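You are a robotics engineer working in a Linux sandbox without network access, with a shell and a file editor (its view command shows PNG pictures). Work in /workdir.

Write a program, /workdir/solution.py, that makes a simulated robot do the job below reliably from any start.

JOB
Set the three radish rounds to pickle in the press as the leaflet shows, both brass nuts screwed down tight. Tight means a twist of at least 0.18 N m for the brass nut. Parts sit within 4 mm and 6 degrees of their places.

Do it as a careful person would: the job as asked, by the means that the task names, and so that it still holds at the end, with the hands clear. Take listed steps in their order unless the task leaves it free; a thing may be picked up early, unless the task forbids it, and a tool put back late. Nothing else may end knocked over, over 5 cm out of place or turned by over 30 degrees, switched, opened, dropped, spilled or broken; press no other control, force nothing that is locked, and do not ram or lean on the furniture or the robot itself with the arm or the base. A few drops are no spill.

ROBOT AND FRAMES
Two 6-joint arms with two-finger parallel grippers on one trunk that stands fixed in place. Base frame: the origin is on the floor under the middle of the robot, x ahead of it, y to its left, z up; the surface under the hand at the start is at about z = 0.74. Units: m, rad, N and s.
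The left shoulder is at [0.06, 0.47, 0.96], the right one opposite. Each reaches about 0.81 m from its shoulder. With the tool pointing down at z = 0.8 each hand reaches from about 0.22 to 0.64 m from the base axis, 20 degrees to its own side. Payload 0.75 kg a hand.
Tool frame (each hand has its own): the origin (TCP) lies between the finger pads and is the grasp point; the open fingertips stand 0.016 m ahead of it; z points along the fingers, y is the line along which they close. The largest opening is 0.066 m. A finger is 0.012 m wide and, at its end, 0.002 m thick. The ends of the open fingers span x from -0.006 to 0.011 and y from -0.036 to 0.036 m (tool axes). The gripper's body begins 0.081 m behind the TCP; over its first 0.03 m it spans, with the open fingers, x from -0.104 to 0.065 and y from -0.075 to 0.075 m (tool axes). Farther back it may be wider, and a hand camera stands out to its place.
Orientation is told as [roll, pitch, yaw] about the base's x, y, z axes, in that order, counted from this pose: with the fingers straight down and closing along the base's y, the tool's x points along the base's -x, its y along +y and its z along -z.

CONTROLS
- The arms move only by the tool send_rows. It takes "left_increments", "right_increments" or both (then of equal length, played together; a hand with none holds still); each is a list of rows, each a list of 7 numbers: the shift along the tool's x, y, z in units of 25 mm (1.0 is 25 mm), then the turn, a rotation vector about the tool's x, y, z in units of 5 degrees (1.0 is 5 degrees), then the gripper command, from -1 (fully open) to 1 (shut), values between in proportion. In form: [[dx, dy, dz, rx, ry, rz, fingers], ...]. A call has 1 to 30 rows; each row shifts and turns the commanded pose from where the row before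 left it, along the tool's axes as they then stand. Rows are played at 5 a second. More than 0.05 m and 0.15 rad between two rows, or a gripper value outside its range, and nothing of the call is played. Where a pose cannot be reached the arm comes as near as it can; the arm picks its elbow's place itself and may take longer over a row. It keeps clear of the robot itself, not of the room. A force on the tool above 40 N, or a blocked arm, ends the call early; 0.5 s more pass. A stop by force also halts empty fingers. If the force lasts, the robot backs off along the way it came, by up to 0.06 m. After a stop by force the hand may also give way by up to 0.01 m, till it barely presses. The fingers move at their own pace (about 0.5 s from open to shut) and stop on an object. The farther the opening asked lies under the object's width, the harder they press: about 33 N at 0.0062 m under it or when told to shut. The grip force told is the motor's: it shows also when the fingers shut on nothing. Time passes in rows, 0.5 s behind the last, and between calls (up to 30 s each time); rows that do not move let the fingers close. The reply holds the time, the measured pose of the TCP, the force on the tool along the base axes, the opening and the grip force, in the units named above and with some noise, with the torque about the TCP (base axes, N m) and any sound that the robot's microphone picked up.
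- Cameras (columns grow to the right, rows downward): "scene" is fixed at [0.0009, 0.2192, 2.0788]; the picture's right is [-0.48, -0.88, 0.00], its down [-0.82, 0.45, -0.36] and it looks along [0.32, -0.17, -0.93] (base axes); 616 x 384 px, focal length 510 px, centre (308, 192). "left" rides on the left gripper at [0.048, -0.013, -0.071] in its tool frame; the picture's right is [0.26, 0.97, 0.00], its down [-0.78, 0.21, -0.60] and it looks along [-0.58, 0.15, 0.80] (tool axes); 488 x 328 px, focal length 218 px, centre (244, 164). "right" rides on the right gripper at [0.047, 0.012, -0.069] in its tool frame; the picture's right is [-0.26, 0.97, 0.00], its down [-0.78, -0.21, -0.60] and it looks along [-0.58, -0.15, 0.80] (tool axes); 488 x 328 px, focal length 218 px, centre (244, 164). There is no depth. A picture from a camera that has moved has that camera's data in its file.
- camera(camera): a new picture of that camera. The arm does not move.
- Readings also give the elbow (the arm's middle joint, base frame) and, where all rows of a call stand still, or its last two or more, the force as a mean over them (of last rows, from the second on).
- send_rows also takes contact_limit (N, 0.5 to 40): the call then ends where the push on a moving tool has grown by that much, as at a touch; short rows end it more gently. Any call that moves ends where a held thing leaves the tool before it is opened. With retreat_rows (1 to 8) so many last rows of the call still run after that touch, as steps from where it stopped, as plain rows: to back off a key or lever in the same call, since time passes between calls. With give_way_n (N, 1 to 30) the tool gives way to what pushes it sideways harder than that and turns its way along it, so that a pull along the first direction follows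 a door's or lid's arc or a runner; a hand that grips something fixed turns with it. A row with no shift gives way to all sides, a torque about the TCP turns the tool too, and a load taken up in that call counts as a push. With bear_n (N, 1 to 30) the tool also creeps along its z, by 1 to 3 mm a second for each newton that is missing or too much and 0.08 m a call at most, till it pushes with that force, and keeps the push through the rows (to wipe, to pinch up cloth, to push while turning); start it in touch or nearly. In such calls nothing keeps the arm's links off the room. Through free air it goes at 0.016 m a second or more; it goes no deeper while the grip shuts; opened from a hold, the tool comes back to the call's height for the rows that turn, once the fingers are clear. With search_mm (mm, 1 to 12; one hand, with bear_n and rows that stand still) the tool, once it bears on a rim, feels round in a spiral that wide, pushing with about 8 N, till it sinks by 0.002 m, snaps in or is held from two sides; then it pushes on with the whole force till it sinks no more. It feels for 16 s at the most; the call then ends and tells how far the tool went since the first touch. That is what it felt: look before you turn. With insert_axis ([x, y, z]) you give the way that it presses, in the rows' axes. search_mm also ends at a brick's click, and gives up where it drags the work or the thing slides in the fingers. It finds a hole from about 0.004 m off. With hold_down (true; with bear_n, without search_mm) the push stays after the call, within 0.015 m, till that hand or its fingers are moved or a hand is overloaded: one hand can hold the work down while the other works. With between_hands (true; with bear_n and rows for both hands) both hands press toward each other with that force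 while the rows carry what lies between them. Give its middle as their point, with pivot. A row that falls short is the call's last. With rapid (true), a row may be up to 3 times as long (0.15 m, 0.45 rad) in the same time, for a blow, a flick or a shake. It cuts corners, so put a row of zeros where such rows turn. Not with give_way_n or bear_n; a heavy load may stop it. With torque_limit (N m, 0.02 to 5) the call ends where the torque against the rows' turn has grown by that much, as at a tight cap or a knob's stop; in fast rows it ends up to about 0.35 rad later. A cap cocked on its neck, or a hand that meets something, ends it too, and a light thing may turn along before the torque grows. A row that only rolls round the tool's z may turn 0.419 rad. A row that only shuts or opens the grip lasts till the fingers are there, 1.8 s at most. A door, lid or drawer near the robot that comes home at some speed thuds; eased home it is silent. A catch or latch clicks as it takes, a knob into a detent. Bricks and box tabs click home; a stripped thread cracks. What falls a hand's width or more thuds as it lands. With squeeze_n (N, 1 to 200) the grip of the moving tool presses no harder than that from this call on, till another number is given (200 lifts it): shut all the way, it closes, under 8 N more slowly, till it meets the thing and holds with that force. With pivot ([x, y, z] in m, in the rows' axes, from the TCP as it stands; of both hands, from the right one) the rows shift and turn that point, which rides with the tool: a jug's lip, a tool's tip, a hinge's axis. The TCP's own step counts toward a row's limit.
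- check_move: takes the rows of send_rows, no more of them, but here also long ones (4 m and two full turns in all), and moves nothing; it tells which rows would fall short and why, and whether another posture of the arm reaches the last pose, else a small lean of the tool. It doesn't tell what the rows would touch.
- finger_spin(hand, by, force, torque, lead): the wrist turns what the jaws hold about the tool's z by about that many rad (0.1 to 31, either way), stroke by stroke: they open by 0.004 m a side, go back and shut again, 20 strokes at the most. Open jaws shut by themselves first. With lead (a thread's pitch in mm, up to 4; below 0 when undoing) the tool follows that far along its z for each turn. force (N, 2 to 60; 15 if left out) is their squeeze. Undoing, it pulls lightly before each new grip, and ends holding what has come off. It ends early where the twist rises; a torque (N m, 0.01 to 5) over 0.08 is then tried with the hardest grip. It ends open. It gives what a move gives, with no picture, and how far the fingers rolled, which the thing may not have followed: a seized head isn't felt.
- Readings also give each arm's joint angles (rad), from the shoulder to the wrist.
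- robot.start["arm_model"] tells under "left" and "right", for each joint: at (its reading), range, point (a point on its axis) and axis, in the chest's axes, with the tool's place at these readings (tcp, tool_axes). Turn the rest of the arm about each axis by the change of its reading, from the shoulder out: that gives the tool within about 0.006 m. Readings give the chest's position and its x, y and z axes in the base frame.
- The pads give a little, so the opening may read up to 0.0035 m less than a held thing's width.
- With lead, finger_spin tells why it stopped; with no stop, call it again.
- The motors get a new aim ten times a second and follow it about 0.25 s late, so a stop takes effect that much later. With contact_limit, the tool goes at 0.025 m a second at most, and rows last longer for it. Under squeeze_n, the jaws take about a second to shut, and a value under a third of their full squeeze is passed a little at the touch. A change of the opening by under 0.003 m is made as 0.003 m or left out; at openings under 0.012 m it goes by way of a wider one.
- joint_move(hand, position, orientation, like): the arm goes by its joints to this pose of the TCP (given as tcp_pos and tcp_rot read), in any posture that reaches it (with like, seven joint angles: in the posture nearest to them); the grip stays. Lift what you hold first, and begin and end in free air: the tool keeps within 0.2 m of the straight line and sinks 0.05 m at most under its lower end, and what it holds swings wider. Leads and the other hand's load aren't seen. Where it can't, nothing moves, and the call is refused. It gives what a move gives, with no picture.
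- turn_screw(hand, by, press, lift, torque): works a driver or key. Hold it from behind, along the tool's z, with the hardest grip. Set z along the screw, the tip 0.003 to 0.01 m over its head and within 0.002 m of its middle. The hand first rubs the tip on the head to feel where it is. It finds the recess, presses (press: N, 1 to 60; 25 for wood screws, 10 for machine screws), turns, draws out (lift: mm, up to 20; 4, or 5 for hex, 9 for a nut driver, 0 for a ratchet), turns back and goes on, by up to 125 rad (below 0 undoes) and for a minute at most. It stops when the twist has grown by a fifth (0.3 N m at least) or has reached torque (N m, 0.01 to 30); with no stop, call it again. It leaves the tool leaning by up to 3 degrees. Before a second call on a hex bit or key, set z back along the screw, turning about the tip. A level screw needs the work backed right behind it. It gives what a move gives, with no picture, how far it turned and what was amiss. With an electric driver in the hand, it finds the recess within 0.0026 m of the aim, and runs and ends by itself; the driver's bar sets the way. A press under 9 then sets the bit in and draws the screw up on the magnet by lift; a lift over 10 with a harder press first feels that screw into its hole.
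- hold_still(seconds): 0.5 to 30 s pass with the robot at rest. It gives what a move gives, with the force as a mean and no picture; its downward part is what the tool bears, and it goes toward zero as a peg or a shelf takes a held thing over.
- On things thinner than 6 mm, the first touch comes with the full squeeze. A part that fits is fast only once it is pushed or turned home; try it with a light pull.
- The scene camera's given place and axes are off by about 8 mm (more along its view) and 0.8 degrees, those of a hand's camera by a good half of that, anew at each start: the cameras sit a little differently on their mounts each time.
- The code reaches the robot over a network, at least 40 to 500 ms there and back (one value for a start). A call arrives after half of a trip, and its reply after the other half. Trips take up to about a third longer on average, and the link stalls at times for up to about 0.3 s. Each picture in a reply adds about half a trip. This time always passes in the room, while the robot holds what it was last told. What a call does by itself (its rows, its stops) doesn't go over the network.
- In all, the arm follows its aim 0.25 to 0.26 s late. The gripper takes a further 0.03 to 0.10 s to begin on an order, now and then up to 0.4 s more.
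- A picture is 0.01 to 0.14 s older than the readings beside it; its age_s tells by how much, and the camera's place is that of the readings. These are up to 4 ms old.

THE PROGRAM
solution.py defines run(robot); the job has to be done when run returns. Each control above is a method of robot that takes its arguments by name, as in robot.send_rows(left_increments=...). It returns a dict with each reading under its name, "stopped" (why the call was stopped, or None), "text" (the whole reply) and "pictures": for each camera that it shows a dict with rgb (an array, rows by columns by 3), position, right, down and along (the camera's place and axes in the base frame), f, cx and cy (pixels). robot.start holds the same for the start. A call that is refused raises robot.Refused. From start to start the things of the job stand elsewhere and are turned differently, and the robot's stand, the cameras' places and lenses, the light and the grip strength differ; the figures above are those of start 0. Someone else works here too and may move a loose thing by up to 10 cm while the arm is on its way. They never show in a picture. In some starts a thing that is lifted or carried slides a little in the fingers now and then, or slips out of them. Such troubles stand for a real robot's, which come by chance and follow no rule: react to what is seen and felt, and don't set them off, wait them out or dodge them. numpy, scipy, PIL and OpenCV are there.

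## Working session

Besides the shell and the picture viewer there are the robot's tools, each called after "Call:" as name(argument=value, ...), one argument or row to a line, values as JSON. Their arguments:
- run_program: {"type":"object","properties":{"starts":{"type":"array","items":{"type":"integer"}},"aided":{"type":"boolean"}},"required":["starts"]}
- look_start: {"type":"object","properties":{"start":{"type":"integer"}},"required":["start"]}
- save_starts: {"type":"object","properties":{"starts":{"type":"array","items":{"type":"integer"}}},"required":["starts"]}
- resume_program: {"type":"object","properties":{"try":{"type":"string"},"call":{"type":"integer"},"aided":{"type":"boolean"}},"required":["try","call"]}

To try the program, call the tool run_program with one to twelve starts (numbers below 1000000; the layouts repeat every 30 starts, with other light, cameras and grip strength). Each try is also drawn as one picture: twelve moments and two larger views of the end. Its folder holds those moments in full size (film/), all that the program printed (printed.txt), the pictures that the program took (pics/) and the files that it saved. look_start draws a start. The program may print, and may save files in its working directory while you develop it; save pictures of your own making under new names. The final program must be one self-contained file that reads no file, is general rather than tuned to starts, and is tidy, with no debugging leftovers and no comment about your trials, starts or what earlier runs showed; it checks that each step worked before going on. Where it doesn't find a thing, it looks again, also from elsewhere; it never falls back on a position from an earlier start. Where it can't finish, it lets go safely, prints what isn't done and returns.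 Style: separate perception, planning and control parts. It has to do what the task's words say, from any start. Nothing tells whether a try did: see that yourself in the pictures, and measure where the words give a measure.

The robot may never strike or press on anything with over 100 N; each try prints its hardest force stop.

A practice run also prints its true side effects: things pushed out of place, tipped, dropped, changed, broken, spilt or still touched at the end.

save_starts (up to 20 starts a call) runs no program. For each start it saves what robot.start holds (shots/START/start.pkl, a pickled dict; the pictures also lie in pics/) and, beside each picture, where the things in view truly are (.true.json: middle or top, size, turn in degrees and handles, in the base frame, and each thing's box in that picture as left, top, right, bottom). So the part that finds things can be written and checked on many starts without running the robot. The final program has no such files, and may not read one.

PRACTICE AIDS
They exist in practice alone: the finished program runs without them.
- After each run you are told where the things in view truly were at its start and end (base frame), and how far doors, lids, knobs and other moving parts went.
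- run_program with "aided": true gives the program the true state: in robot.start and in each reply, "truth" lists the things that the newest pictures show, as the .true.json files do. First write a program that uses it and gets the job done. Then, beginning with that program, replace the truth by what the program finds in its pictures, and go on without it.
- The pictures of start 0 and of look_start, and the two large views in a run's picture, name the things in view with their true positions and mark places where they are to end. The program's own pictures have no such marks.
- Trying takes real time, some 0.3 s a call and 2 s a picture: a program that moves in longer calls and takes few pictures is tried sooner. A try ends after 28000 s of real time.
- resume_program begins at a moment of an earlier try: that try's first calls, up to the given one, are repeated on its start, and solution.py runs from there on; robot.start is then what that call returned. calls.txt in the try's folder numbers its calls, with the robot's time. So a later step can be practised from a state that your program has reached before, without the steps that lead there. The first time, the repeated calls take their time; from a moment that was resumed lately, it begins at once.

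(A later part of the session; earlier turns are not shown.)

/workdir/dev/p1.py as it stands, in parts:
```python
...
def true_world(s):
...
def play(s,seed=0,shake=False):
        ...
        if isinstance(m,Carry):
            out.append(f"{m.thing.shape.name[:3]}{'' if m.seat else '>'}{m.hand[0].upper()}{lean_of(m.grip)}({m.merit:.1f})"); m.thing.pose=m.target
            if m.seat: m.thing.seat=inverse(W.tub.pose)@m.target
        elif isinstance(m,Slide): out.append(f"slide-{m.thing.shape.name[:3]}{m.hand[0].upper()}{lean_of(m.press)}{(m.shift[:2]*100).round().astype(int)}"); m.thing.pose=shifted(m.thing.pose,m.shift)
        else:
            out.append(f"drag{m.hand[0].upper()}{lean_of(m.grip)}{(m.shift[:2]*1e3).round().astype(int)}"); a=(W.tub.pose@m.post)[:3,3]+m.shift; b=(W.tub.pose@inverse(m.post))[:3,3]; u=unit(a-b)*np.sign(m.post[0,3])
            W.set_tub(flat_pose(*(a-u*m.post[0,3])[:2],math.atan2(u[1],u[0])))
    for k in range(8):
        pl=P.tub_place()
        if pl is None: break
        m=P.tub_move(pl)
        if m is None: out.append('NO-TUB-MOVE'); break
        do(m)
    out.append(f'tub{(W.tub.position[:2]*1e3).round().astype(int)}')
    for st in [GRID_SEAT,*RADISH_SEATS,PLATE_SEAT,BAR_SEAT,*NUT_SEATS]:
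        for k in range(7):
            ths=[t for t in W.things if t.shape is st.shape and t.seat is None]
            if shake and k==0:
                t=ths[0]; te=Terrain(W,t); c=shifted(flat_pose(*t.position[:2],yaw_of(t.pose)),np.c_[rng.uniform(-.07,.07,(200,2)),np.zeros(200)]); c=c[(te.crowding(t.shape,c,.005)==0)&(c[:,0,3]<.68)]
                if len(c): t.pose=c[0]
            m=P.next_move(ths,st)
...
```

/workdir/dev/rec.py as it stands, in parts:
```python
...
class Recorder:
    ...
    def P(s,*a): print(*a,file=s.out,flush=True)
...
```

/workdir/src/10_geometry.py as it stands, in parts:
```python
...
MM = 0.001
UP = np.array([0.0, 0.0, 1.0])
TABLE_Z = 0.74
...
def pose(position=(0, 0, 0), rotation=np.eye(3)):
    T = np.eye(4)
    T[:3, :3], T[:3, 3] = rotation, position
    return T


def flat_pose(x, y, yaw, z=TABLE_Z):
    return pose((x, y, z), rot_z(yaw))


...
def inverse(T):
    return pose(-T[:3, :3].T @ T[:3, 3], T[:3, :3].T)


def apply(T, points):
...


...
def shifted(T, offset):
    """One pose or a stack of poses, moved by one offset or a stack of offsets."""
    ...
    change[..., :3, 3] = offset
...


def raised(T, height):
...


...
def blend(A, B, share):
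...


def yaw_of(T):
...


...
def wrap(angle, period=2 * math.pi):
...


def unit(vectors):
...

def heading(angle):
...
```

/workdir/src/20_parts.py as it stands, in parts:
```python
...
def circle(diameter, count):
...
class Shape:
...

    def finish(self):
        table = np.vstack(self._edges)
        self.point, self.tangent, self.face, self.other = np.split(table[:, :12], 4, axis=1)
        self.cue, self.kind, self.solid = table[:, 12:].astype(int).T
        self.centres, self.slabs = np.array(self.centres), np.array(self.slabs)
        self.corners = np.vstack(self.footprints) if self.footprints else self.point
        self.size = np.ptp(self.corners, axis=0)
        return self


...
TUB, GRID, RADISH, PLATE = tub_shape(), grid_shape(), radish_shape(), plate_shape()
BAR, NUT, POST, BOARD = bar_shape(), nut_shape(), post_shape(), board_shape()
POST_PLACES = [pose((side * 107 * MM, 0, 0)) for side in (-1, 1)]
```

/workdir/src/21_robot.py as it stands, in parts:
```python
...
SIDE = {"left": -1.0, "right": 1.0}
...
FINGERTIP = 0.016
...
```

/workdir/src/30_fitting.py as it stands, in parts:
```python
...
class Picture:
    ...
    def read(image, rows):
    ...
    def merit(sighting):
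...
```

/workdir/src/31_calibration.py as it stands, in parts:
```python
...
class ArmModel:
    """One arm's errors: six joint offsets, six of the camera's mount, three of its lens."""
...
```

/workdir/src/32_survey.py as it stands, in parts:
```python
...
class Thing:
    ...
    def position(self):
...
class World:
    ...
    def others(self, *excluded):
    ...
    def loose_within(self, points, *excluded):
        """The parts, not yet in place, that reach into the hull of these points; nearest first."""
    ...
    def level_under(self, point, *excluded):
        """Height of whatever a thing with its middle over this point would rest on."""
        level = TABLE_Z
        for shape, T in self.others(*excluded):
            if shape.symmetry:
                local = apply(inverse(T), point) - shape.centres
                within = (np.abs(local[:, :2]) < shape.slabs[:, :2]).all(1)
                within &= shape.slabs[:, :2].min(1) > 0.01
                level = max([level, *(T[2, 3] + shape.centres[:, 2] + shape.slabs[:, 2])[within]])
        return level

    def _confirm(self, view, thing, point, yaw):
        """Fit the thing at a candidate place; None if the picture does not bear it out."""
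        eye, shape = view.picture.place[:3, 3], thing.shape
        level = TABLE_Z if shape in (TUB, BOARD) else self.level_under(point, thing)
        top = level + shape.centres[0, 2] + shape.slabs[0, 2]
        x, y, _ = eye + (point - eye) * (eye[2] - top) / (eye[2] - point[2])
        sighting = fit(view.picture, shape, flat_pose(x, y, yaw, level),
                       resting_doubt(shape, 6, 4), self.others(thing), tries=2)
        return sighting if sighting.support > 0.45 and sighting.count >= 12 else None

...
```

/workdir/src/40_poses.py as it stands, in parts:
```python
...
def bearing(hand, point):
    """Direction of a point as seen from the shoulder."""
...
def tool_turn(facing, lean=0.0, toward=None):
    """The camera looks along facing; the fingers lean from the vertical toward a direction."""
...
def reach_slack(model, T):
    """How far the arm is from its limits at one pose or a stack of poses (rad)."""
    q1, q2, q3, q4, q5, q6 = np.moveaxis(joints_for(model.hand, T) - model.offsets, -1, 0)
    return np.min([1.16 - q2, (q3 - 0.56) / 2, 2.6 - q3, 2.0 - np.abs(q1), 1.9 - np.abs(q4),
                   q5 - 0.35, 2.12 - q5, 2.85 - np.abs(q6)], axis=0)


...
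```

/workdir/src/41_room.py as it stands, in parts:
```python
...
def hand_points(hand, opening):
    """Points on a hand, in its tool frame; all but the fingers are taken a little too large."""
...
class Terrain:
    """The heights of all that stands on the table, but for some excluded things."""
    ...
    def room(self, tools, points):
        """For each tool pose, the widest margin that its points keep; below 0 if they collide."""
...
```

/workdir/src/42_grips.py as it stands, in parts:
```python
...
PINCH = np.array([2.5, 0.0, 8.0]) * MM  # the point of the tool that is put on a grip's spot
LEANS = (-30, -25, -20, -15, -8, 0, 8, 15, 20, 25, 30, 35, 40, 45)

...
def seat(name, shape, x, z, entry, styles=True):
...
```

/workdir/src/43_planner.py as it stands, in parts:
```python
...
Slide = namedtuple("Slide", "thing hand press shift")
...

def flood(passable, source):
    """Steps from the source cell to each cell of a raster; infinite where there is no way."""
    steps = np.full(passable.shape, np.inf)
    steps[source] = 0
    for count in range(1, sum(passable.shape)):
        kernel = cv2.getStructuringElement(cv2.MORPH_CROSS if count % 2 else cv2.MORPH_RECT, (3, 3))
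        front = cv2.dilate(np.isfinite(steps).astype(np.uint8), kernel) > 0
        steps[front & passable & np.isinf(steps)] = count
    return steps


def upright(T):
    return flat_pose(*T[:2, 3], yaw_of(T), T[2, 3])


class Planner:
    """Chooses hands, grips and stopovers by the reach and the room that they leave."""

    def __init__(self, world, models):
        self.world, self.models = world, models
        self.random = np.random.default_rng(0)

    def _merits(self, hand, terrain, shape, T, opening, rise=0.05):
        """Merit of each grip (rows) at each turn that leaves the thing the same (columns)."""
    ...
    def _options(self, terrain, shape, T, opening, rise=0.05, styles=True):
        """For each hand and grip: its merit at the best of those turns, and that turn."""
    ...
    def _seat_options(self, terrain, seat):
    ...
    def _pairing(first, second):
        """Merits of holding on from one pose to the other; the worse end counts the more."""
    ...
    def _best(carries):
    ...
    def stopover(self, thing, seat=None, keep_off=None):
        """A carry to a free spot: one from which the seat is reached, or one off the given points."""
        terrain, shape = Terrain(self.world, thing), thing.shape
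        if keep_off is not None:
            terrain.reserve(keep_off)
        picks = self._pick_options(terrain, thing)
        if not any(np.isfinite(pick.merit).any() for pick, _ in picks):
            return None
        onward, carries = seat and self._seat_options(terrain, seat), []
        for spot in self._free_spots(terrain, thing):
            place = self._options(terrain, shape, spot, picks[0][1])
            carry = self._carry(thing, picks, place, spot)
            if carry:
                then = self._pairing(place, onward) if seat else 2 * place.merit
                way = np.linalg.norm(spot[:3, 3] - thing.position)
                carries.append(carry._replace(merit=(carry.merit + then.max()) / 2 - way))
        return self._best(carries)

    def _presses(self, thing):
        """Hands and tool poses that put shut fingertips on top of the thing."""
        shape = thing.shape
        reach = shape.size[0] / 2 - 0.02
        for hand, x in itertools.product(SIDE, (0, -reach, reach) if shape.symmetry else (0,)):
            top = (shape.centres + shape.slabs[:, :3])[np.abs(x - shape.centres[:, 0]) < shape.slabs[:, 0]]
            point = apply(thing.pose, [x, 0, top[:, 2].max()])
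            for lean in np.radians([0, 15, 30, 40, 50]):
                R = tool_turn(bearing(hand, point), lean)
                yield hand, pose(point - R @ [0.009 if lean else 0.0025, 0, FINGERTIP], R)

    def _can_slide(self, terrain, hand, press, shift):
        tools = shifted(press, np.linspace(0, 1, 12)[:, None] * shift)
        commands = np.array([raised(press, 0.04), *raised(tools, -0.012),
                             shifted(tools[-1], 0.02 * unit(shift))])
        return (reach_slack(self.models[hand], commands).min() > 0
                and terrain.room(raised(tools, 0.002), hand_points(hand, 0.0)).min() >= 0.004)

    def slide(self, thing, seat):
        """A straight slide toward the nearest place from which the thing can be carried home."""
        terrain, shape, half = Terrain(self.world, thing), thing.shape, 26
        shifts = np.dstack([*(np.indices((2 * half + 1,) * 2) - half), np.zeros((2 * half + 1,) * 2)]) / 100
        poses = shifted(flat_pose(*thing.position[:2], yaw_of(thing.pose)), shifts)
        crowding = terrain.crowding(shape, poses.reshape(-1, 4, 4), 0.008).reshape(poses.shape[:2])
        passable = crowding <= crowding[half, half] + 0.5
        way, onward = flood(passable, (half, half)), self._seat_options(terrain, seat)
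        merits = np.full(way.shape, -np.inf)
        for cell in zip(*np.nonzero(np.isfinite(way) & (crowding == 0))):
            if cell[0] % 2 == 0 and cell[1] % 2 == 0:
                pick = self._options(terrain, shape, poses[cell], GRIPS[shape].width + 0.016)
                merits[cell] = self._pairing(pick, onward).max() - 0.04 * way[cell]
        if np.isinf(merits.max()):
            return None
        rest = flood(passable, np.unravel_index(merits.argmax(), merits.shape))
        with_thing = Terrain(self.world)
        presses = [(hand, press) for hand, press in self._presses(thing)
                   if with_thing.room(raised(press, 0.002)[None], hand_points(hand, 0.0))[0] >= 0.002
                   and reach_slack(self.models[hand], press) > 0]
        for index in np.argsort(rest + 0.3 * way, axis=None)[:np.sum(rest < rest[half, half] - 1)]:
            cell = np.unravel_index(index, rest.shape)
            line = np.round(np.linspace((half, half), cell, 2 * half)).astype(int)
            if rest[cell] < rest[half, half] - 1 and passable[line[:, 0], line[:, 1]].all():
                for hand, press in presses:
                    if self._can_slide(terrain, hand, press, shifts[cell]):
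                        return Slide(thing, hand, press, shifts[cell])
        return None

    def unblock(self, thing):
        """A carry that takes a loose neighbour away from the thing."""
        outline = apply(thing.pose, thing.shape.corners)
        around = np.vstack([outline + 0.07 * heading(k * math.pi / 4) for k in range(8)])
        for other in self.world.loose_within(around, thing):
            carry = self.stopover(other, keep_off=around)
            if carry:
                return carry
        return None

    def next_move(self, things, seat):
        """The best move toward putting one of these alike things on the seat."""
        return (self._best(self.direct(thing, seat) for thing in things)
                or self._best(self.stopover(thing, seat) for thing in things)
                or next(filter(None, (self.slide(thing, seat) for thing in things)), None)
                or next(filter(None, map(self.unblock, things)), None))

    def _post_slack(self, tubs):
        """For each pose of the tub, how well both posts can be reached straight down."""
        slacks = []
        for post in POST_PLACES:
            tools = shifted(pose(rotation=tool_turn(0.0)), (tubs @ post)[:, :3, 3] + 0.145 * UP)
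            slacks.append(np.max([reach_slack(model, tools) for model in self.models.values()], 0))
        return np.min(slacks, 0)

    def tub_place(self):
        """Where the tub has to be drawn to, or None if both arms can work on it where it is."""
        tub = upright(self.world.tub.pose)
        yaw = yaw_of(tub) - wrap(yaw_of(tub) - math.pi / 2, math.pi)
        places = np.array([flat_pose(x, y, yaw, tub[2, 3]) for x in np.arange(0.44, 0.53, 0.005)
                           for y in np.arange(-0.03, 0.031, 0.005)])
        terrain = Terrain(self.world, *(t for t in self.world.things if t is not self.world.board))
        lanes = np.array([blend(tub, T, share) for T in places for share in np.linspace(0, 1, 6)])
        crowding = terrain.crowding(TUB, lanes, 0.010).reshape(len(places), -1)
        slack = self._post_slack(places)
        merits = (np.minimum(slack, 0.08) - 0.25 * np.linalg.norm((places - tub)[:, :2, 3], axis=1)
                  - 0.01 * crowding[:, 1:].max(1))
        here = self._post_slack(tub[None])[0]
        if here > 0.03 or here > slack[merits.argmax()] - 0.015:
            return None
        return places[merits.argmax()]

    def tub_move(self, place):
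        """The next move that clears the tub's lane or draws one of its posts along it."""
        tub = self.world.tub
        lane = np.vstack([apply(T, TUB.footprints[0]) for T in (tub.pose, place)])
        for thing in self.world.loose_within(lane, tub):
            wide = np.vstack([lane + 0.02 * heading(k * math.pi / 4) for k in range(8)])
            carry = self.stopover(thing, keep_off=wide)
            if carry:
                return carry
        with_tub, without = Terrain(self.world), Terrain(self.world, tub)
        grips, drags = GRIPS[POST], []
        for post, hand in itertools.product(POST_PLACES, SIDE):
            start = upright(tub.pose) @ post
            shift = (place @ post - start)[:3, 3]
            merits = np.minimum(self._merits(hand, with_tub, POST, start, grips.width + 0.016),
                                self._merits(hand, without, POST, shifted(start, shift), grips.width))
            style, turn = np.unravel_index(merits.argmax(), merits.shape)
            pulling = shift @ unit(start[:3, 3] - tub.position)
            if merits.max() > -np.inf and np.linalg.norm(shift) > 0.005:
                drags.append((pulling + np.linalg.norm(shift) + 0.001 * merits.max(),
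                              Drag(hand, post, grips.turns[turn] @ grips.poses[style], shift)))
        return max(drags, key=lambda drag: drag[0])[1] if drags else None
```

```bash
cd /workdir && python - <<'E'
p='src/43_planner.py'; s=open(p).read()
a=s.index("    def _presses"); b=s.index("    def _can_slide")
s=s[:a]+'''    def _presses(self, thing):
        """Hands and tool poses that put shut fingertips on top of the thing, its middle first."""
        shape, terrain = thing.shape, Terrain(self.world)
        spots = np.array(list(itertools.product((0, -1, 1), (0, -1, 1), (0,))), float)
        spots = (spots if shape.symmetry else unit(spots)) * (shape.size / 2 - 0.011)
        for spot, lean, hand in itertools.product(spots, np.radians([0, 20, 32, 40, 47]), SIDE):
            point = apply(thing.pose, spot + shape.top_at(spot) * UP)
            R = tool_turn(bearing(hand, point), lean)
            press = pose(point - R @ [0.009 if lean else 0.0025, 0, FINGERTIP], R)
            if (reach_slack(self.models[hand], press) > 0
                    and terrain.room(raised(press, 0.003)[None], hand_points(hand, 0.0)) >= 0.002):
                yield hand, press

'''+s[b:]
a=s.index("        with_thing = Terrain(self.world)"); b=s.index("        for index in np.argsort")
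s=s[:a]+"        presses = list(self._presses(thing))\n"+s[b:]
s=s.replace("raised(tools, -0.012)","raised(tools, -0.010)")
open(p,'w').write(s)
p='src/20_parts.py'; s=open(p).read()
s=s.replace('''    def finish(self):''','''    def top_at(self, point):
        """Height of the highest broad face over a point; 0 beside the shape."""
        within = (np.abs(point - self.centres) < self.slabs[:, :3])[:, :2].all(1)
        within &= self.slabs[:, :2].min(1) > 0.008
        return max((self.centres[:, 2] + self.slabs[:, 2])[within], default=0.0)

    def finish(self):''')
open(p,'w').write(s)
p='src/32_survey.py'; s=open(p).read()
a=s.index("        level = TABLE_Z\n        for shape, T in self.others(*excluded):"); b=s.index("    def _confirm")
s=s[:a]+'''        tops = [(T[2, 3], shape.top_at(apply(inverse(T), point)))
                for shape, T in self.others(*excluded) if shape.symmetry]
        return max((base + top for base, top in tops if top), default=TABLE_Z)

'''+s[b:]
open(p,'w').write(s)
p='src/40_poses.py'; s=open(p).read()
s=s.replace("q5 - 0.35,","(q5 - 0.15) / 2,")
open(p,'w').write(s)
E
(python dev/p1.py "range(0,15)" > tmp/o1.txt & python dev/p1.py "range(15,30)" > tmp/o2.txt; wait); cat tmp/o1.txt tmp/o2.txt
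```

```text
0 dragL-8[-7  6] tub[495  -5] griL-20(3.4) radR20(3.0) radL-20(3.7) slide-radR40[-5 -6] radR-20(3.6) slide-plaL20[-4  2] plaL-25(4.8) barR45(2.8) nut>R-8(4.6) nutL0(4.6) nutR0(4.6) 8s
1 dragL-8[-17  17] tub[501  -5] griL30(2.4) radL25(2.4) rad>R-8(4.2) radL-25(3.6) radR-20(3.7) slide-plaL32[-5 16] plaL25(4.4) slide-barR32[-6 -2] barR15(4.5) nutL0(4.0) nutR0(4.6) 8s
2 dragL-8[-17   9] tub[498  -5] griL20(2.5) radR25(2.7) radL-20(3.7) radR-8(3.7) nut>R40(4.8) FAIL:the plate on the rounds barR15(4.5) nut>R0(4.6) nutL0(4.6) nutR0(4.3) 10s
3 gri>L-8(4.9) dragL-15[ 1 82] tub[451 -30] griL-20(3.4) radR8(4.1) radL-8(3.7) rad>L8(4.5) radR0(4.1) pla>R45(4.1) plaR-20(5.0) barR0(4.5) nut>R-8(4.5) nutL0(4.6) nutR0(4.6) 13s
4 bar>R-20(4.7) dragR15[-22 -43] tub[479  30] griL-20(3.5) radL15(4.1) radL-20(3.5) radR-20(3.7) plaL-25(4.8) barR15(4.5) nut>R0(4.6) nutL0(4.6) nut>R45(4.5) nutR0(4.5) 11s
5 nut>R-8(5.1) dragR-25[-24 -91] tub[474  30] griL-20(3.5) radL15(4.1) radL0(4.1) radL-20(2.7) slide-plaL40[-3 21] plaL8(4.2) barR8(4.2) nut>R0(4.8) nutL0(4.6) nutR0(4.0) 10s
6 dragL8[-12  10] tub[491 -20] griL-20(3.4) radR15(3.0) radL-20(3.7) radR-20(3.3) slide-plaR40[-1  4] FAIL:the plate on the rounds barR25(4.4) nut>R8(4.5) nutL0(4.5) nutR0(4.6) 7s
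7 dragR-8[ -5 -16] tub[481  30] griL-20(3.3) radL15(4.1) radL0(4.1) radR-20(3.7) slide-plaL32[-4  2] plaL-20(5.0) barR15(2.2) nut>R0(4.6) nutL0(4.6) nut>R-15(4.8) nutR0(4.5) 9s
8 dragL8[-25  17] tub[478 -30] griL-20(3.2) radR15(4.1) radL-20(3.7) rad>L20(4.0) radR-20(3.7) slide-plaR47[0 3] slide-plaL47[-2 13] plaL-30(3.1) barR0(4.5) nut>R-8(4.6) nutL0(4.6) nut>R30(4.7) nutR0(4.6) 12s
9 bar>R30(4.7) dragR15[ -7 -61] tub[481  30] griL-20(3.5) radL15(4.1) radL-8(3.7) radR-20(3.7) slide-plaL32[-2 14] plaL25(5.0) barR15(4.5) nut>R-8(4.8) nutL0(4.6) nutR0(4.6) 8s
10 gri>L-15(4.8) dragL15[-7 65] tub[493 -15] griL-20(3.4) radR20(3.7) radL-20(3.7) radR-8(3.7) slide-plaR32[-2 -8] plaR25(4.9) barR8(4.5) nut>R0(4.5) nutL0(4.5) nutR0(4.6) 10s
11 tub[505   2] griL-20(3.4) radR25(1.9) radL-20(3.7) radR-20(3.7) slide-plaR32[-1  2] nut>R30(4.7) FAIL:the plate on the rounds barR15(4.5) nut>R0(4.6) nutL0(4.3) nutR0(4.1) 10s
12 dragL8[-7 20] tub[493 -10] griL-20(3.4) radR20(3.1) radL-20(3.7) radR-8(3.7) slide-plaR32[-1  4] FAIL:the plate on the rounds barR8(4.5) nut>R-8(4.7) nutL0(4.5) nutR0(4.6) 7s
13 dragL-8[-24  21] tub[496 -10] griL-20(3.0) radR25(2.7) radL-20(3.7) radR-8(3.7) slide-plaR47[-1  3] FAIL:the plate on the rounds barR8(4.5) nut>R-8(4.7) nutL0(4.5) nut>R15(4.8) nutR0(4.5) 10s
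14 dragR15[-32 -32] tub[492  19] griL-20(3.5) radL20(3.5) radL-8(3.7) radR-20(3.7) slide-plaL32[-1 16] plaL-25(4.7) barR15(4.5) nut>R8(4.5) nutL0(4.6) nut>R45(3.5) nutR0(4.5) 10s
15 dragR-8[ -6 -26] tub[494  15] griL-20(3.4) radL20(3.4) radR-20(3.7) radL-8(3.7) slide-plaL32[-3 12] plaL-20(4.7) barR45(2.3) nutR0(4.6) nut>R-8(4.6) nutL0(4.6) 5s
16 tub[502  27] griL-20(3.4) radL20(2.9) radL-8(3.7) radR-20(3.7) FAIL:the plate on the rounds barR15(4.5) nut>R-8(4.7) nutL0(4.5) nutR0(4.2) 7s
17 gri>L0(4.9) dragL15[-15  55] tub[503   0] griL20(2.5) radL25(2.4) radL-20(3.7) radR-20(3.7) FAIL:the plate on the rounds barR15(4.5) nut>R0(4.5) nutL0(4.5) nutR0(4.5) 11s
18 dragL8[-13  19] tub[481 -29] griL-20(2.6) radR15(4.1) radL-20(3.7) radR0(4.1) slide-plaR40[0 4] FAIL:the plate on the rounds barR25(4.4) nut>R-8(4.5) nutL0(4.5) nut>R20(4.7) nutR0(4.6) 11s
19 bar>R8(5.1) dragR30[-30 -92] dragL-15[-26   2] tub[520   0] griL-20(3.4) rad>R0(5.1) FAIL:a radish round in bay 2 radL-20(3.7) radR-20(3.7) slide-plaL32[-6 14] plaL-25(4.6) barR20(4.4) FAIL:nut 1 screwed tight FAIL:nut 2 screwed tight 55s
20 dragL8[-7 20] tub[493 -10] griL30(2.4) radR20(3.2) radL-20(3.7) radR-8(3.7) pla>R45(3.9) plaR-20(5.0) barR8(4.5) nut>R0(4.5) nutL0(4.5) nut>R20(4.7) nutR0(4.6) 11s
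21 dragL15[-22  50] tub[484 -30] griL-20(3.2) radR15(4.1) radL-20(3.5) radR0(4.1) slide-plaR40[0 7] slide-plaL32[-1 14] slide-plaL20[-2  4] plaL-20(4.8) barR0(4.5) nut>R-8(4.6) nutL0(4.5) nutR0(4.6) 7s
22 dragL8[-12  10] tub[491 -20] griL-20(3.2) radR15(3.1) radL-20(3.7) radR-8(3.7) FAIL:the plate on the rounds barR8(4.5) nut>R-8(4.5) nutL0(4.5) nut>R25(4.7) nutR0(4.6) 9s
23 tub[451   5] griL-8(2.6) radL15(4.1) radL-8(3.8) radR-8(3.7) slide-plaL32[ 0 10] plaL-20(5.0) barR0(4.5) nut>R-8(4.7) nutL0(4.6) nutR0(4.6) 6s
24 dragL15[-36  30] tub[478 -30] griL30(2.4) radR15(4.1) radL-20(3.7) radR0(4.1) slide-plaR32[-4 -8] plaR25(5.0) barR0(4.5) nut>R-8(4.5) nutL0(4.5) nutR0(4.6) 6s
25 dragR20[-51 -40] tub[485  29] griL-20(3.5) radL15(4.0) radL0(4.1) radR-20(3.7) slide-plaL20[-4  2] plaL-20(5.0) barR15(3.5) nut>R0(4.7) nutL0(4.6) nutR0(4.4) 7s
26 dragL8[-10  19] tub[490 -20] griL30(1.3) radR20(3.7) radL-20(3.4) radR-8(3.7) slide-plaR32[-1  3] FAIL:the plate on the rounds barR8(4.0) nut>R-8(4.6) nutL0(4.5) nutR0(4.6) 7s
27 rad>R0(5.1) dragR20[-35 -57] tub[492  29] griL-8(3.5) radL15(3.1) radL-20(3.7) radR-20(3.7) slide-plaL32[-2 10] plaL25(5.0) barR45(4.2) nut>R0(4.6) nutL0(4.6) nutR0(3.9) 11s
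28 dragR15[-11 -20] dragL8[-7  0] tub[525   0] griL25(2.4) rad>R20(5.0) nut>R-20(4.2) nut>R-8(5.1) nut>R-8(5.1) nut>R-8(5.1) nut>R-8(5.1) nut>R-8(5.1) LOOP radL-20(3.7) radR-20(3.7) slide-plaL40[-6  2] plaL-25(4.2) barR20(3.9) rad>R-8(5.0) rad>R-8(5.0) rad>R0(5.0) FAIL:nut 1 screwed tight FAIL:nut 2 screwed tight 191s
29 tub[490 -20] griL-20(3.4) radR20(3.7) radL-20(3.7) radR0(3.8) slide-plaL32[-2 18] slide-plaL20[-4  2] plaL35(4.7) barR45(3.6) nut>R0(4.4) nutL0(4.4) nut>R-8(4.8) nutR0(4.6) 9s
```

```bash
cd /workdir && python - <<'E'
p='src/43_planner.py'; s=open(p).read()
a=s.index("    def _presses"); b=s.index("    def unblock")
s=s[:a]+'''    def _presses(self, thing, shifts, passable):
        """Ways to put shut fingertips on top of the thing, and at which shifts each is feasible."""
        shape, presses, feasible = thing.shape, [], []
        around = Terrain(self.world, thing)
        itself = Terrain(self.world, *(t for t in self.world.things if t is not thing))
        spots = np.array(list(itertools.product((0, -1, 1), (0, -1, 1), (0,))), float)
        spots = (spots if shape.symmetry else unit(spots)) * (shape.size / 2 - 0.011)
        for spot, lean, hand in itertools.product(spots, np.radians([0, 20, 32, 40, 47]), SIDE):
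            point = apply(thing.pose, spot + shape.top_at(spot) * UP)
            R = tool_turn(bearing(hand, point), lean)
            press = pose(point - R @ [0.009 if lean else 0.0025, 0, FINGERTIP], R)
            if itself.room(raised(press, 0.003)[None], hand_points(hand, 0.0)) > 0:
                tools, model = shifted(press, shifts), self.models[hand]
                fine = passable & (reach_slack(model, raised(tools, -0.012)) > 0.005)
                fine &= reach_slack(model, raised(tools, 0.03)) > 0
                fine[fine] = around.room(raised(tools[fine], 0.003), hand_points(hand, 0.0)) >= 0.004
                presses.append((hand, press))
                feasible.append(fine)
        return presses, np.array(feasible)

    def slide(self, thing, seat):
        """A straight slide toward the nearest place from which the thing can be carried home."""
        terrain, shape, half = Terrain(self.world, thing), thing.shape, 26
        here, cells = (half, half), np.dstack(np.indices((2 * half + 1,) * 2))
        shifts = (cells - here) @ np.eye(2, 3) * 0.01
        poses = shifted(flat_pose(*thing.position[:2], yaw_of(thing.pose)), shifts)
        crowding = terrain.crowding(shape, poses.reshape(-1, 4, 4), 0.008).reshape(poses.shape[:2])
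        presses, feasible = self._presses(thing, shifts, crowding <= crowding[here] + 0.5)
        way, onward = flood(feasible.any(0), here), self._seat_options(terrain, seat)
        merits = np.full(way.shape, -np.inf)
        for cell in map(tuple, cells[np.isfinite(way) & (crowding == 0) & (cells.sum(2) % 2 == 0)]):
            pick = self._options(terrain, shape, poses[cell], GRIPS[shape].width + 0.016)
            merits[cell] = self._pairing(pick, onward).max() - 0.04 * way[cell]
        if np.isinf(merits.max()):
            return None
        rest = flood(feasible.any(0), np.unravel_index(merits.argmax(), merits.shape))
        for cell in sorted(map(tuple, cells[rest < rest[here] - 1]), key=lambda c: rest[c] + 0.3 * way[c]):
            rows, columns = np.round(np.linspace(here, cell, 2 * half)).astype(int).T
            for k in np.flatnonzero(feasible[:, rows, columns].all(1)):
                return Slide(thing, *presses[k], shifts[cell])
        return None

'''+s[b:]
a=s.index("    def next_move"); b=s.index("    def _post_slack")
s=s[:a]+'''    def next_move(self, things, seat):
        """The best move toward putting one of these alike things on the seat."""
        direct = self._best(self.direct(thing, seat) for thing in things)
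        if direct and direct.merit > 2.8:
            return direct
        if np.isinf(self._seat_options(Terrain(self.world), seat).merit.max()):
            return None
        return (self._best([direct, *(self.stopover(thing, seat) for thing in things)])
                or next(filter(None, (self.slide(thing, seat) for thing in things)), None)
                or self.unblock(things[0]))

'''+s[b:]
s=s.replace('''                then = self._pairing(place, onward) if seat else 2 * place.merit
                way = np.linalg.norm(spot[:3, 3] - thing.position)
                carries.append(carry._replace(merit=(carry.merit + then.max()) / 2 - way))''','''                legs = sorted((carry.merit, self._pairing(place, onward if seat else place).max()))
                way = np.linalg.norm(spot[:3, 3] - thing.position)
                carries.append(carry._replace(merit=0.8 * legs[0] + 0.2 * legs[1] - way - 0.8))''')
a=s.index("    def tub_place"); b=s.index("        with_tub, without =")
s=s[:a]+'''    def _tub_place(self, tub):
        """Where the tub should be drawn to, and how far the board has to give way for it."""
        board = self.world.board
        yaw = yaw_of(tub) - wrap(yaw_of(tub) - math.pi / 2, math.pi)
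        places = np.array([flat_pose(x, y, yaw, tub[2, 3]) for x in np.arange(0.44, 0.53, 0.005)
                           for y in np.arange(-0.03, 0.031, 0.005)])
        terrain = Terrain(self.world, *(t for t in self.world.things if t is not board))
        lanes = np.array([blend(tub, T, share) for T in places for share in np.linspace(0.2, 1, 5)])
        merits = (np.minimum(self._post_slack(places), 0.07)
                  - 0.2 * np.linalg.norm((places - tub)[:, :2, 3], axis=1))
        choices = []
        for room in [0.0] if self.board_moved or board.pose is None else [0.0, 0.02, 0.03]:
            crowding = terrain.crowding(TUB, shifted(lanes, [room, 0, 0]), 0.008)
            net = merits - 0.01 * crowding.reshape(len(places), -1).max(1) - 1.5 * room
            choices.append((net.max(), places[net.argmax()], room))
        return max(choices, key=lambda choice: choice[0])[1:]

    def tub_move(self):
        """The next move that brings the tub within reach of both arms; None once it is."""
        tub, board = self.world.tub, self.world.board
        place, room = self._tub_place(upright(tub.pose))
        here, there = self._post_slack(np.array([tub.pose, place]))
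        if here > min(0.035, there - 0.012):
            return None
        if room:
            self.board_moved = True
            shifts = np.linspace(0, [-room, 0, 0], 4)
            presses, feasible = self._presses(board, shifts, np.ones(4, bool))
            for k in np.flatnonzero(feasible.all(1)):
                return Slide(board, *presses[k], shifts[-1])
            return self.tub_move()
        lane = np.vstack([apply(T, TUB.footprints[0]) for T in (tub.pose, place)])
        for thing in self.world.loose_within(lane, tub):
            carry = self.stopover(thing, keep_off=widened(lane, 0.02))
            if carry:
                return carry
'''+s[b:]
s=s.replace('''        outline = apply(thing.pose, thing.shape.corners)
        around = np.vstack([outline + 0.07 * heading(k * math.pi / 4) for k in range(8)])
''','''        around = widened(apply(thing.pose, thing.shape.corners), 0.09)
''')
s=s.replace('''class Planner:''','''def widened(points, margin):
    return np.vstack([points + offset for offset in circle(2 * margin, 8)[0]])


class Planner:''')
s=s.replace("        self.random = np.random.default_rng(0)\n","        self.random = np.random.default_rng(0)\n        self.board_moved = False  # it is eased aside once at the most\n")
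open(p,'w').write(s)
p='dev/p1.py'; s=open(p).read()
s=s.replace('''        pl=P.tub_place()
        if pl is None: break
        m=P.tub_move(pl)
        if m is None: out.append('NO-TUB-MOVE'); break
''','''        m=P.tub_move()
        if m is None: break
''')
open(p,'w').write(s)
E
(python dev/p1.py "range(0,15)" > tmp/o1.txt & python dev/p1.py "range(15,30)" > tmp/o2.txt; wait); cat tmp/o1.txt tmp/o2.txt | sed -E 's/\([3-5]\.[0-9]\)//g; s/rad[LR]-?[0-9]+ //g; s/nut[LR]0 //g'
```

```text
0 dragL-8[-7  6] tub[495  -5] griL-20 slide-radR40[-4 -6] slide-plaL20[-4  2] plaL-25 barR45(2.8) nut>R-8 8s
1 dragL-8[-17  12] tub[501 -10] gri>L0(2.9) griL-20 radR25(2.6) slide-plaL32[-5 16] plaL30 slide-barR32[-5 -1] barR15 15s
2 dragL-8[-12   9] tub[500  -5] griL-20 radR25(2.7) nut>R40 FAIL:the plate on the rounds barR15 nut>R0 20s
3 gri>L-8 dragL-15[ 1 82] tub[451 -30] griL-20 rad>L8 pla>R45(2.8) plaR-20 barR0 nut>R-8 13s
4 bar>R-20 dragR15[-17 -43] tub[482  30] griL-20 plaL-25 barR15 nut>R0 nut>R45 11s
5 nut>R-8 dragR-25[-19 -91] tub[478  30] griL-20 rad>L-8(2.7) slide-plaL40[-2 18] slide-plaL20[-3  1] plaL-15 barR8 nut>R0 15s
6 dragL8[-7 10] tub[493 -20] griL-20 slide-plaR40[0 5] bar>R0 FAIL:the plate on the rounds barR8 nut>R8 11s
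7 dragR-8[ -5 -16] tub[481  30] griL-20 slide-plaL32[-4  2] plaL-20 bar>R15 barR15 nut>R-8 nut>R-15 13s
8 dragL8[-20  17] tub[481 -30] griL-20 rad>L20 slide-plaR47[0 4] slide-plaL47[-2 11] slide-plaL20[-2  2] plaL-20 barR0 nut>R-8 nut>R30 16s
9 bar>R30 dragR15[ -7 -61] tub[481  30] griL-20 slide-plaL32[-2 14] plaL25 barR15 nut>R-8 10s
10 gri>L-15 dragL15[-12  60] tub[490 -20] griL-20 slide-plaR20[-2 -8] plaR25 barR8 nut>R8 10s
11 tub[505   2] griL-20 radR25(1.9) nut>R30 bar>R-8 slide-plaR32[ -1 -15] plaR-30 barR15 nut>R8 22s
12 dragL8[-12  15] tub[491 -15] griL-20 radR25(2.7) slide-plaR40[-1  4] bar>R40 FAIL:the plate on the rounds barR8 nut>R-8 21s
13 dragL-8[-29  11] tub[493 -20] griL-30(2.3) slide-plaR32[-3 -1] slide-plaR32[-1  2] slide-plaR40[0 2] FAIL:the plate on the rounds barR8 nut>R-8 nut>R15 18s
14 dragR15[-32 -27] tub[492  24] griL-20 slide-plaL32[-1 16] plaL-25 barR15 nut>R-8 nut>R45(2.1) 12s
15 dragR-8[ -6 -26] tub[494  15] griL-20 slide-plaL32[-3 12] plaL-20 bar>R-15(2.5) barR15 nut>R-8 7s
16 tub[502  27] griL-20 radL20(2.9) bar>R8 FAIL:the plate on the rounds barR15 nut>R-8 10s
17 gri>L0 dragL15[-15  50] tub[503  -5] gri>L0(2.9) griL-20 radL25(2.0) FAIL:the plate on the rounds barR15 nut>R8 22s
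18 dragL8[-8 19] tub[484 -30] griL-20(2.5) slide-plaR47[-1  5] FAIL:the plate on the rounds barR25 nut>R-8 nut>R20 13s
19 slide-cutL0[-2  0] rad>R-8 bar>R8 dragR30[-45 -92] dragL15[-36   3] tub[505   0] griL-20 radL25(1.9) slide-plaL32[-7 11] plaL-25 barR15 nut>R0 FAIL:nut 2 screwed tight 21s
20 dragL8[-7 20] tub[493 -10] gri>L0(2.9) griL-20 pla>R45(2.6) plaR-20 barR8 nut>R8 nut>R20 15s
21 dragL15[-17  50] tub[487 -30] griL-20 slide-plaR40[0 7] slide-plaL32[1 7] slide-plaL40[-4 12] plaL-20 barR0 nut>R-8 9s
22 dragL8[-12  10] tub[491 -20] griL-20 FAIL:the plate on the rounds barR8 nut>R-8 nut>R25 11s
23 tub[451   5] gri>L0(2.9) griL-20 slide-plaL32[-1  7] plaL25 barR0 nut>R-8 11s
24 dragL15[-36  30] tub[478 -30] gri>L0(2.9) griL-20 slide-plaR32[-5 -7] plaR-20 barR0 nut>R-8 10s
25 dragR20[-51 -40] tub[485  29] griL-20 slide-plaL20[-4  2] plaL-20 barR15 nut>R0 10s
26 dragL8[-10  14] tub[490 -25] gri>L0(1.9) griL-30(2.2) slide-plaR32[1 2] bar>R20 FAIL:the plate on the rounds barR8 nut>R-8 18s
27 rad>R0 dragR20[-35 -57] tub[492  29] griL-8 slide-plaL20[-3  7] plaL25 barR45 nut>R0 12s
28 slide-cutL0[-2  0] dragR15[-31 -20] rad>R20 dragL-8[-25   1] tub[505   0] gri>L0(2.9) griL-20 radL25(1.9) rad>R-8 slide-plaL40[-5  1] plaL-25 barR15 nut>R40 nut>R15 36s
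29 tub[490 -20] griL-20 slide-plaL32[-2 18] slide-plaL20[-4  2] plaL35 barR45 nut>R0 nut>R-8 12s
```

```bash
cd /workdir && cat > tmp/x.py <<'E'
import sys; sys.path.insert(0,'/workdir/dev')
exec(open('/workdir/dev/p1.py').read().split("if __name__")[0])
W=true_world(22); M={h:ArmModel(h) for h in SIDE}; P=Planner(W,M)
for t in W.things[2:]: t.pose=flat_pose(.3,.5,0)
W.tub.pose=flat_pose(.495,-.01,math.pi/2); W.plate.pose=flat_pose(.63,0,math.pi/2)
xs=np.arange(.68,.595,-.01); ys=np.arange(.2,-.205,-.01)
shifts=np.array([[[x-.63,y,0] for y in ys] for x in xs])
pr,f=P._presses(W.plate,shifts,np.ones(shifts.shape[:2],bool))
L=f[[h=='left' for h,_ in pr]].sum(0); R=f[[h=='right' for h,_ in pr]].sum(0)
for i,x in enumerate(xs): print(f'{x:.2f}',''.join('B' if l and r else 'l' if l else 'r' if r else '.' for l,r in zip(L[i],R[i])))
# wider family of presses
around=Terrain(W,W.plate); itself=Terrain(W,*(t for t in W.things if t is not W.plate))
import collections
for name,spots,tw,fa in (('handle',[(x,y) for x in (-28,0,28) for y in (0,)],(0,),(0,)),('toward',[(x,y) for x in (-71,0,71) for y in (-27,0,27)]+[(28,0),(-28,0)],(-30,-15,0,15,30),(0,)),('facing',[(x,y) for x in (-71,0,71) for y in (-27,0,27)]+[(28,0),(-28,0)],(0,),(-90,-60,-30,0,30,60,90,180))):
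    F={h:np.zeros(shifts.shape[:2],int) for h in SIDE}; cnt=collections.Counter()
    for sp,le,h,t,fc in itertools.product(spots,(20,26,32,36,40,47,55),SIDE,tw,fa):
        spot=np.r_[sp,0]*MM; point=apply(W.plate.pose,spot+PLATE.top_at(spot)*UP); b=bearing(h,point)+math.radians(t)
        Rr=tool_turn(b+math.radians(fc),math.radians(le),b); press=pose(point-Rr@[.0025,0,FINGERTIP]+[0,0,.0065*math.sin(math.radians(le))],Rr)
        if itself.room(raised(press,.003)[None],hand_points(h,0.))<=0: continue
        tools=shifted(press,shifts); fine=(reach_slack(M[h],raised(tools,-.012))>.005)&(reach_slack(M[h],raised(tools,.03))>0)
        fine[fine]=around.room(raised(tools[fine],.003),hand_points(h,0.))>=.004; F[h]+=fine
        if h=='left' and fine[5,21]: cnt[sp,le,t,fc]+=1
    print(name,list(cnt))
    for i,x in enumerate(xs): print(f'{x:.2f}',''.join('B' if l and r else 'l' if l else 'r' if r else '.' for l,r in zip(F['left'][i],F['right'][i])))
E
python tmp/x.py
```

```text
0.68 lllllllllllllllllll...rrrrrrrrrrrrrrrrrrr
0.67 lllllllllllllllllll...rrrrrrrrrrrrrrrrrrr
0.66 llllllllllllllllllll.rrrrrrrrrrrrrrrrrrrr
0.65 llllllllllllllllllll.rrrrrrrrrrrrrrrrrrrr
0.64 lllllllllllllllllllll.rrrrrrrrrrrrrrrrrrr
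0.63 llllllllllllllllllll..rrrrrrrrrrrrrrrrrrr
0.62 lllllllllllllllllllllrrrrrrrrrrrrrrrrrrrr
0.61 lllllllllllllllllllll.rrrrrrrrrrrrrrrrrrr
0.60 llllllllllllllllllll..rrrrrrrrrrrrrrrrrrr
handle []
0.68 llllllllllllllllll.....rrrrrrrrrrrrrrrrrr
0.67 lllllllllllllllll.l...r.rrrrrrrrrrrrrrrrr
0.66 lllllllllllllllllll.l.rrrrrrrrrrrrrrrrrrr
0.65 llllllllllllllllllll.rrrrrrrrrrrrrrrrrrrr
0.64 lllllllllllllllllll...rrrrrrrrrrrrrrrrrrr
0.63 lllllllllllllllllll...rrrrrrrrrrrrrrrrrrr
0.62 llllllllllllllllllll.rrrrrrrrrrrrrrrrrrrr
0.61 lllllllllllllllllllBBBrrrrrrrrrrrrrrrrrrr
0.60 lllllllllllllllllBBBBBBBrrrrrrrrrrrrrrrrr
toward [((71, 27), 32, -15, 0), ((28, 0), 47, -15, 0), ((28, 0), 55, -15, 0)]
0.68 lllllllllllllllllllllrrrrrrrrrrrrrrrrrrrr
0.67 llllllllllllllllllll..rrrrrrrrrrrrrrrrrrr
0.66 lllllllllllllllllllllrrrrrrrrrrrrrrrrrrrr
0.65 llllllllllllllllllllBBrrrrrrrrrrrrrrrrrrr
0.64 lllllllllllllllllllBBBrrrrrrrrrrrrrrrrrrr
0.63 lllllllllllllllllllllBrrrrrrrrrrrrrrrrrrr
0.62 llllllllllllllllllllBBrrrrrrrrrrrrrrrrrrr
0.61 lllllllllllllllllllBBBBrrrrrrrrrrrrrrrrrr
0.60 llllllllllllllllBBBBBBBBBrrrrrrrrrrrrrrrr
facing [((71, -27), 47, 0, 90), ((71, 0), 36, 0, 90), ((71, 0), 40, 0, 90), ((71, 0), 47, 0, 90), ((28, 0), 47, 0, 60)]
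0.68 lllllllllllllllllllBBBrrrrrrrrrrrrrrrrrrr
0.67 lllllllllllllllllllBBBBrrrrrrrrrrrrrrrrrr
0.66 llllllllllllllllllllBBrrrrrrrrrrrrrrrrrrr
0.65 llllllllllllllllllllBBBrrrrrrrrrrrrrrrrrr
0.64 lllllllllllllllllllBBBBrrrrrrrrrrrrrrrrrr
0.63 lllllllllllllllllllBBBrrrrrrrrrrrrrrrrrrr
0.62 lllllllllllllllllllBBBBrrrrrrrrrrrrrrrrrr
0.61 llllllllllllllllBBBBBBBBBrrrrrrrrrrrrrrrr
0.60 lllllllllllllllBBBBBBBBBBBrrrrrrrrrrrrrrr
```

```bash
cd /workdir && python - <<'E'
p='src/43_planner.py'; s=open(p).read()
a=s.index("def flood"); b=s.index("def upright")
s=s[:a]+'''def flood(regions, source):
    """Steps from the source cell to each cell, where each step keeps within one of the regions."""
    steps = np.full(regions[0].shape, np.inf)
    steps[source] = 0
    for count in range(1, sum(steps.shape)):
        kernel = cv2.getStructuringElement(cv2.MORPH_CROSS if count % 2 else cv2.MORPH_RECT, (3, 3))
        for region in regions:
            front = cv2.dilate((region & (steps < count)).astype(np.uint8), kernel) > 0
            steps[front & region & np.isinf(steps)] = count
    return steps


'''+s[b:]
s=s.replace('''        for spot, lean, hand in itertools.product(spots, np.radians([0, 20, 32, 40, 47]), SIDE):
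            point = apply(thing.pose, spot + shape.top_at(spot) * UP)
            R = tool_turn(bearing(hand, point), lean)
            press = pose(point - R @ [0.009 if lean else 0.0025, 0, FINGERTIP], R)
''','''        for spot, (lean, swing), hand in itertools.product(spots, np.radians(PRESS_STYLES), SIDE):
            point = apply(thing.pose, spot + shape.top_at(spot) * UP)
            R = tool_turn(bearing(hand, point) + swing, lean, bearing(hand, point))
            press = pose(point - R @ [PINCH[0], 0, FINGERTIP], R)
            press = raised(press, np.abs(R[2, :2]) @ [0.0065, 0.0022])
''')
s=s.replace('''        way, onward = flood(feasible.any(0), here), self._seat_options(terrain, seat)''','''        regions = [feasible[[hand == other for other, _ in presses]].any(0) for hand in SIDE]
        way, onward = flood(regions, here), self._seat_options(terrain, seat)''')
s=s.replace("rest = flood(feasible.any(0), ","rest = flood(regions, ")
a=s.index("    def _post_slack"); b=s.index("    def _tub_place")
s=s[:a]+'''    def _tub_slack(self, tubs):
        """For each pose of the tub, how well the hands reach both posts and the middle bay."""
        slacks = []
        for x, z, lean in ((-POST_X, 0.145, 0.0), (POST_X, 0.145, 0.0), (0.0, 0.1, 0.42)):
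            tools = [tubs @ pose((x, 0, z), tool_turn(facing, lean)) for facing in (0, math.pi)]
            slacks.append(np.max([reach_slack(model, T) for model in self.models.values() for T in tools], 0))
        return np.min(slacks, 0)

'''+s[b:]
s=s.replace("_post_slack","_tub_slack").replace("- 1.5 * room","- 1.0 * room")
open(p,'w').write(s)
p='src/20_parts.py'; s=open(p).read()
s=s.replace("POST_PLACES = [pose((side * 107 * MM, 0, 0)) for side in (-1, 1)]","POST_X = 107 * MM\nPOST_PLACES = [pose((side * POST_X, 0, 0)) for side in (-1, 1)]")
open(p,'w').write(s)
p='src/42_grips.py'; s=open(p).read()
s=s.replace("LEANS = (","# Shut fingers that slide a thing: how far they lean, and how far the hand is swung (degrees).\nPRESS_STYLES = ((0, 0), (20, 0), (32, 0), (40, 0), (47, 0), (38, 90), (38, -90), (46, 75), (46, -75))\nLEANS = (")
open(p,'w').write(s)
E
(python dev/p1.py "range(0,15)" > tmp/o1.txt & python dev/p1.py "range(15,30)" > tmp/o2.txt; wait); cat tmp/o1.txt tmp/o2.txt | sed -E 's/\([3-5]\.[0-9]\)//g; s/rad[LR]-?[0-9]+ //g; s/nut[LR]0 //g; s/nut>R-?[08] //g'
```

```text
0 dragL-8[-7  6] tub[495  -5] griL-20 slide-radR0[-6 -6] slide-plaL0[-4  2] plaL-25 barR45(2.8) 9s
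1 dragL-8[-17  12] tub[501 -10] gri>L0(2.9) griL-20 radR25(2.6) slide-plaL32[-5 16] plaL30 slide-barR32[-5 -1] barR15 17s
2 dragL-8[-17   4] tub[498 -10] griL-20 radR25(2.7) slide-plaL0[-1 14] slide-plaL20[-3  7] plaL-20 barR8 nut>R40 21s
3 gri>L-8 dragL-15[ 1 82] tub[451 -30] griL-20 rad>L8 pla>R45(2.8) plaR-20 barR0 13s
4 bar>R-20 dragR15[-17 -43] tub[482  30] griL-20 plaL-25 barR15 nut>R45 12s
5 dragR-25[-19 -91] tub[478  30] griL-20 rad>L-8(2.7) slide-plaL40[-2 18] slide-plaL20[-3  1] plaL-15 barR8 17s
6 dragL8[-7 10] tub[493 -20] griL-20 slide-plaR47[-1  5] slide-plaL0[0 9] plaL-30 barR25 9s
7 dragR-8[ -5 -16] tub[481  30] griL-20 slide-plaL20[-4  2] plaL-20 bar>R15 barR15 nut>R-15 13s
8 dragL8[-20  17] tub[481 -30] griL-20 rad>L20 slide-plaL0[-4 16] plaL-25 barR0 nut>R30 13s
9 bar>R30 dragR15[ -7 -61] tub[481  30] griL-20 slide-plaL32[-2 14] plaL25 barR15 11s
10 gri>L-15 dragL15[-12  60] tub[490 -20] griL-20 slide-plaR0[-2 -8] plaR25 barR8 11s
11 dragL-8[-12   3] tub[499   5] griL-20 radL25(2.7) slide-plaR11[-1  3] nut>R30 FAIL:the plate on the rounds barR15 21s
12 dragL8[-12  15] tub[491 -15] griL-20 radR25(2.7) slide-plaR0[-1  4] slide-plaL0[-2 14] plaL-20 barR8 18s
13 dragL-8[-29  11] tub[493 -20] griL-30(2.3) slide-plaR32[-1  2] nut>R15 FAIL:the plate on the rounds barR8 16s
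14 dragR15[-32 -27] tub[492  24] griL-20 slide-plaL32[-1 16] plaL-25 barR15 nut>R45(2.1) 11s
15 dragR-8[ -6 -26] tub[494  15] griL-20 slide-plaL32[-3 12] plaL-20 bar>R-15(2.5) barR15 8s
16 tub[502  27] griL-20 radL20(2.9) slide-plaR0[1 1] slide-plaL32[-1 20] plaL-25 barR15 9s
17 gri>L0 dragL15[-15  50] tub[503  -5] gri>L0(2.9) griL-20 radL25(2.0) slide-plaR0[1 2] slide-plaR0[ 2 -1] slide-plaR0[1 1] FAIL:the plate on the rounds barR15 26s
18 dragL8[-8 19] tub[484 -30] griL-20(2.5) slide-plaR11[-1  5] slide-plaL0[-1 12] slide-plaL32[-5  9] plaL-20 barR25 nut>R20 16s
19 slide-cutL20[-3  0] rad>R-8 bar>R0 dragR30[-55 -87] dragL15[-44   5] tub[495   5] griL-20 radL20(2.8) slide-plaL32[-8 12] plaL25 barR15 FAIL:nut 2 screwed tight 23s
20 dragL8[-7 20] tub[493 -10] gri>L0(2.9) griL-20 pla>R45(2.6) plaR-20 barR8 nut>R20 15s
21 dragL15[-17  50] tub[487 -30] griL-20 slide-plaR40[0 7] slide-plaL0[-3 11] slide-plaL20[0 8] plaL-20 barR0 9s
22 dragL8[-12  10] tub[491 -20] griL-20 slide-plaL0[-1 -2] slide-plaR32[ 0 -7] pla>R45(2.5) plaR-20 barR8 nut>R25 13s
23 tub[451   5] gri>L0(2.9) griL-20 slide-plaL32[-1  7] plaL25 barR0 11s
24 dragL15[-36  30] tub[478 -30] gri>L0(2.9) griL-20 slide-plaR32[-5 -7] plaR-20 barR0 11s
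25 dragR20[-51 -40] tub[485  29] griL-20 slide-plaL20[-4  2] plaL-20 barR15 10s
26 dragL8[-10  14] tub[490 -25] gri>L0(1.9) griL-30(2.2) slide-plaR0[1 3] slide-plaL0[ 0 14] slide-plaL32[-4  8] plaL-20 barR8 18s
27 rad>R0 dragR20[-35 -57] tub[492  29] griL-8 slide-plaL0[-3  7] plaL25 barR45 12s
28 slide-cutL0[-3  0] dragR15[-41 -15] dragL-8[-34   3] tub[495   5] gri>L0(2.9) griL-20 radL20(2.9) rad>R-8 slide-plaL40[-7  3] plaL25 barR15 nut>R-20 nut>R15 20s
29 tub[490 -20] griL-20 slide-plaL32[-2 18] slide-plaL20[-4  2] plaL35 barR45 12s
```

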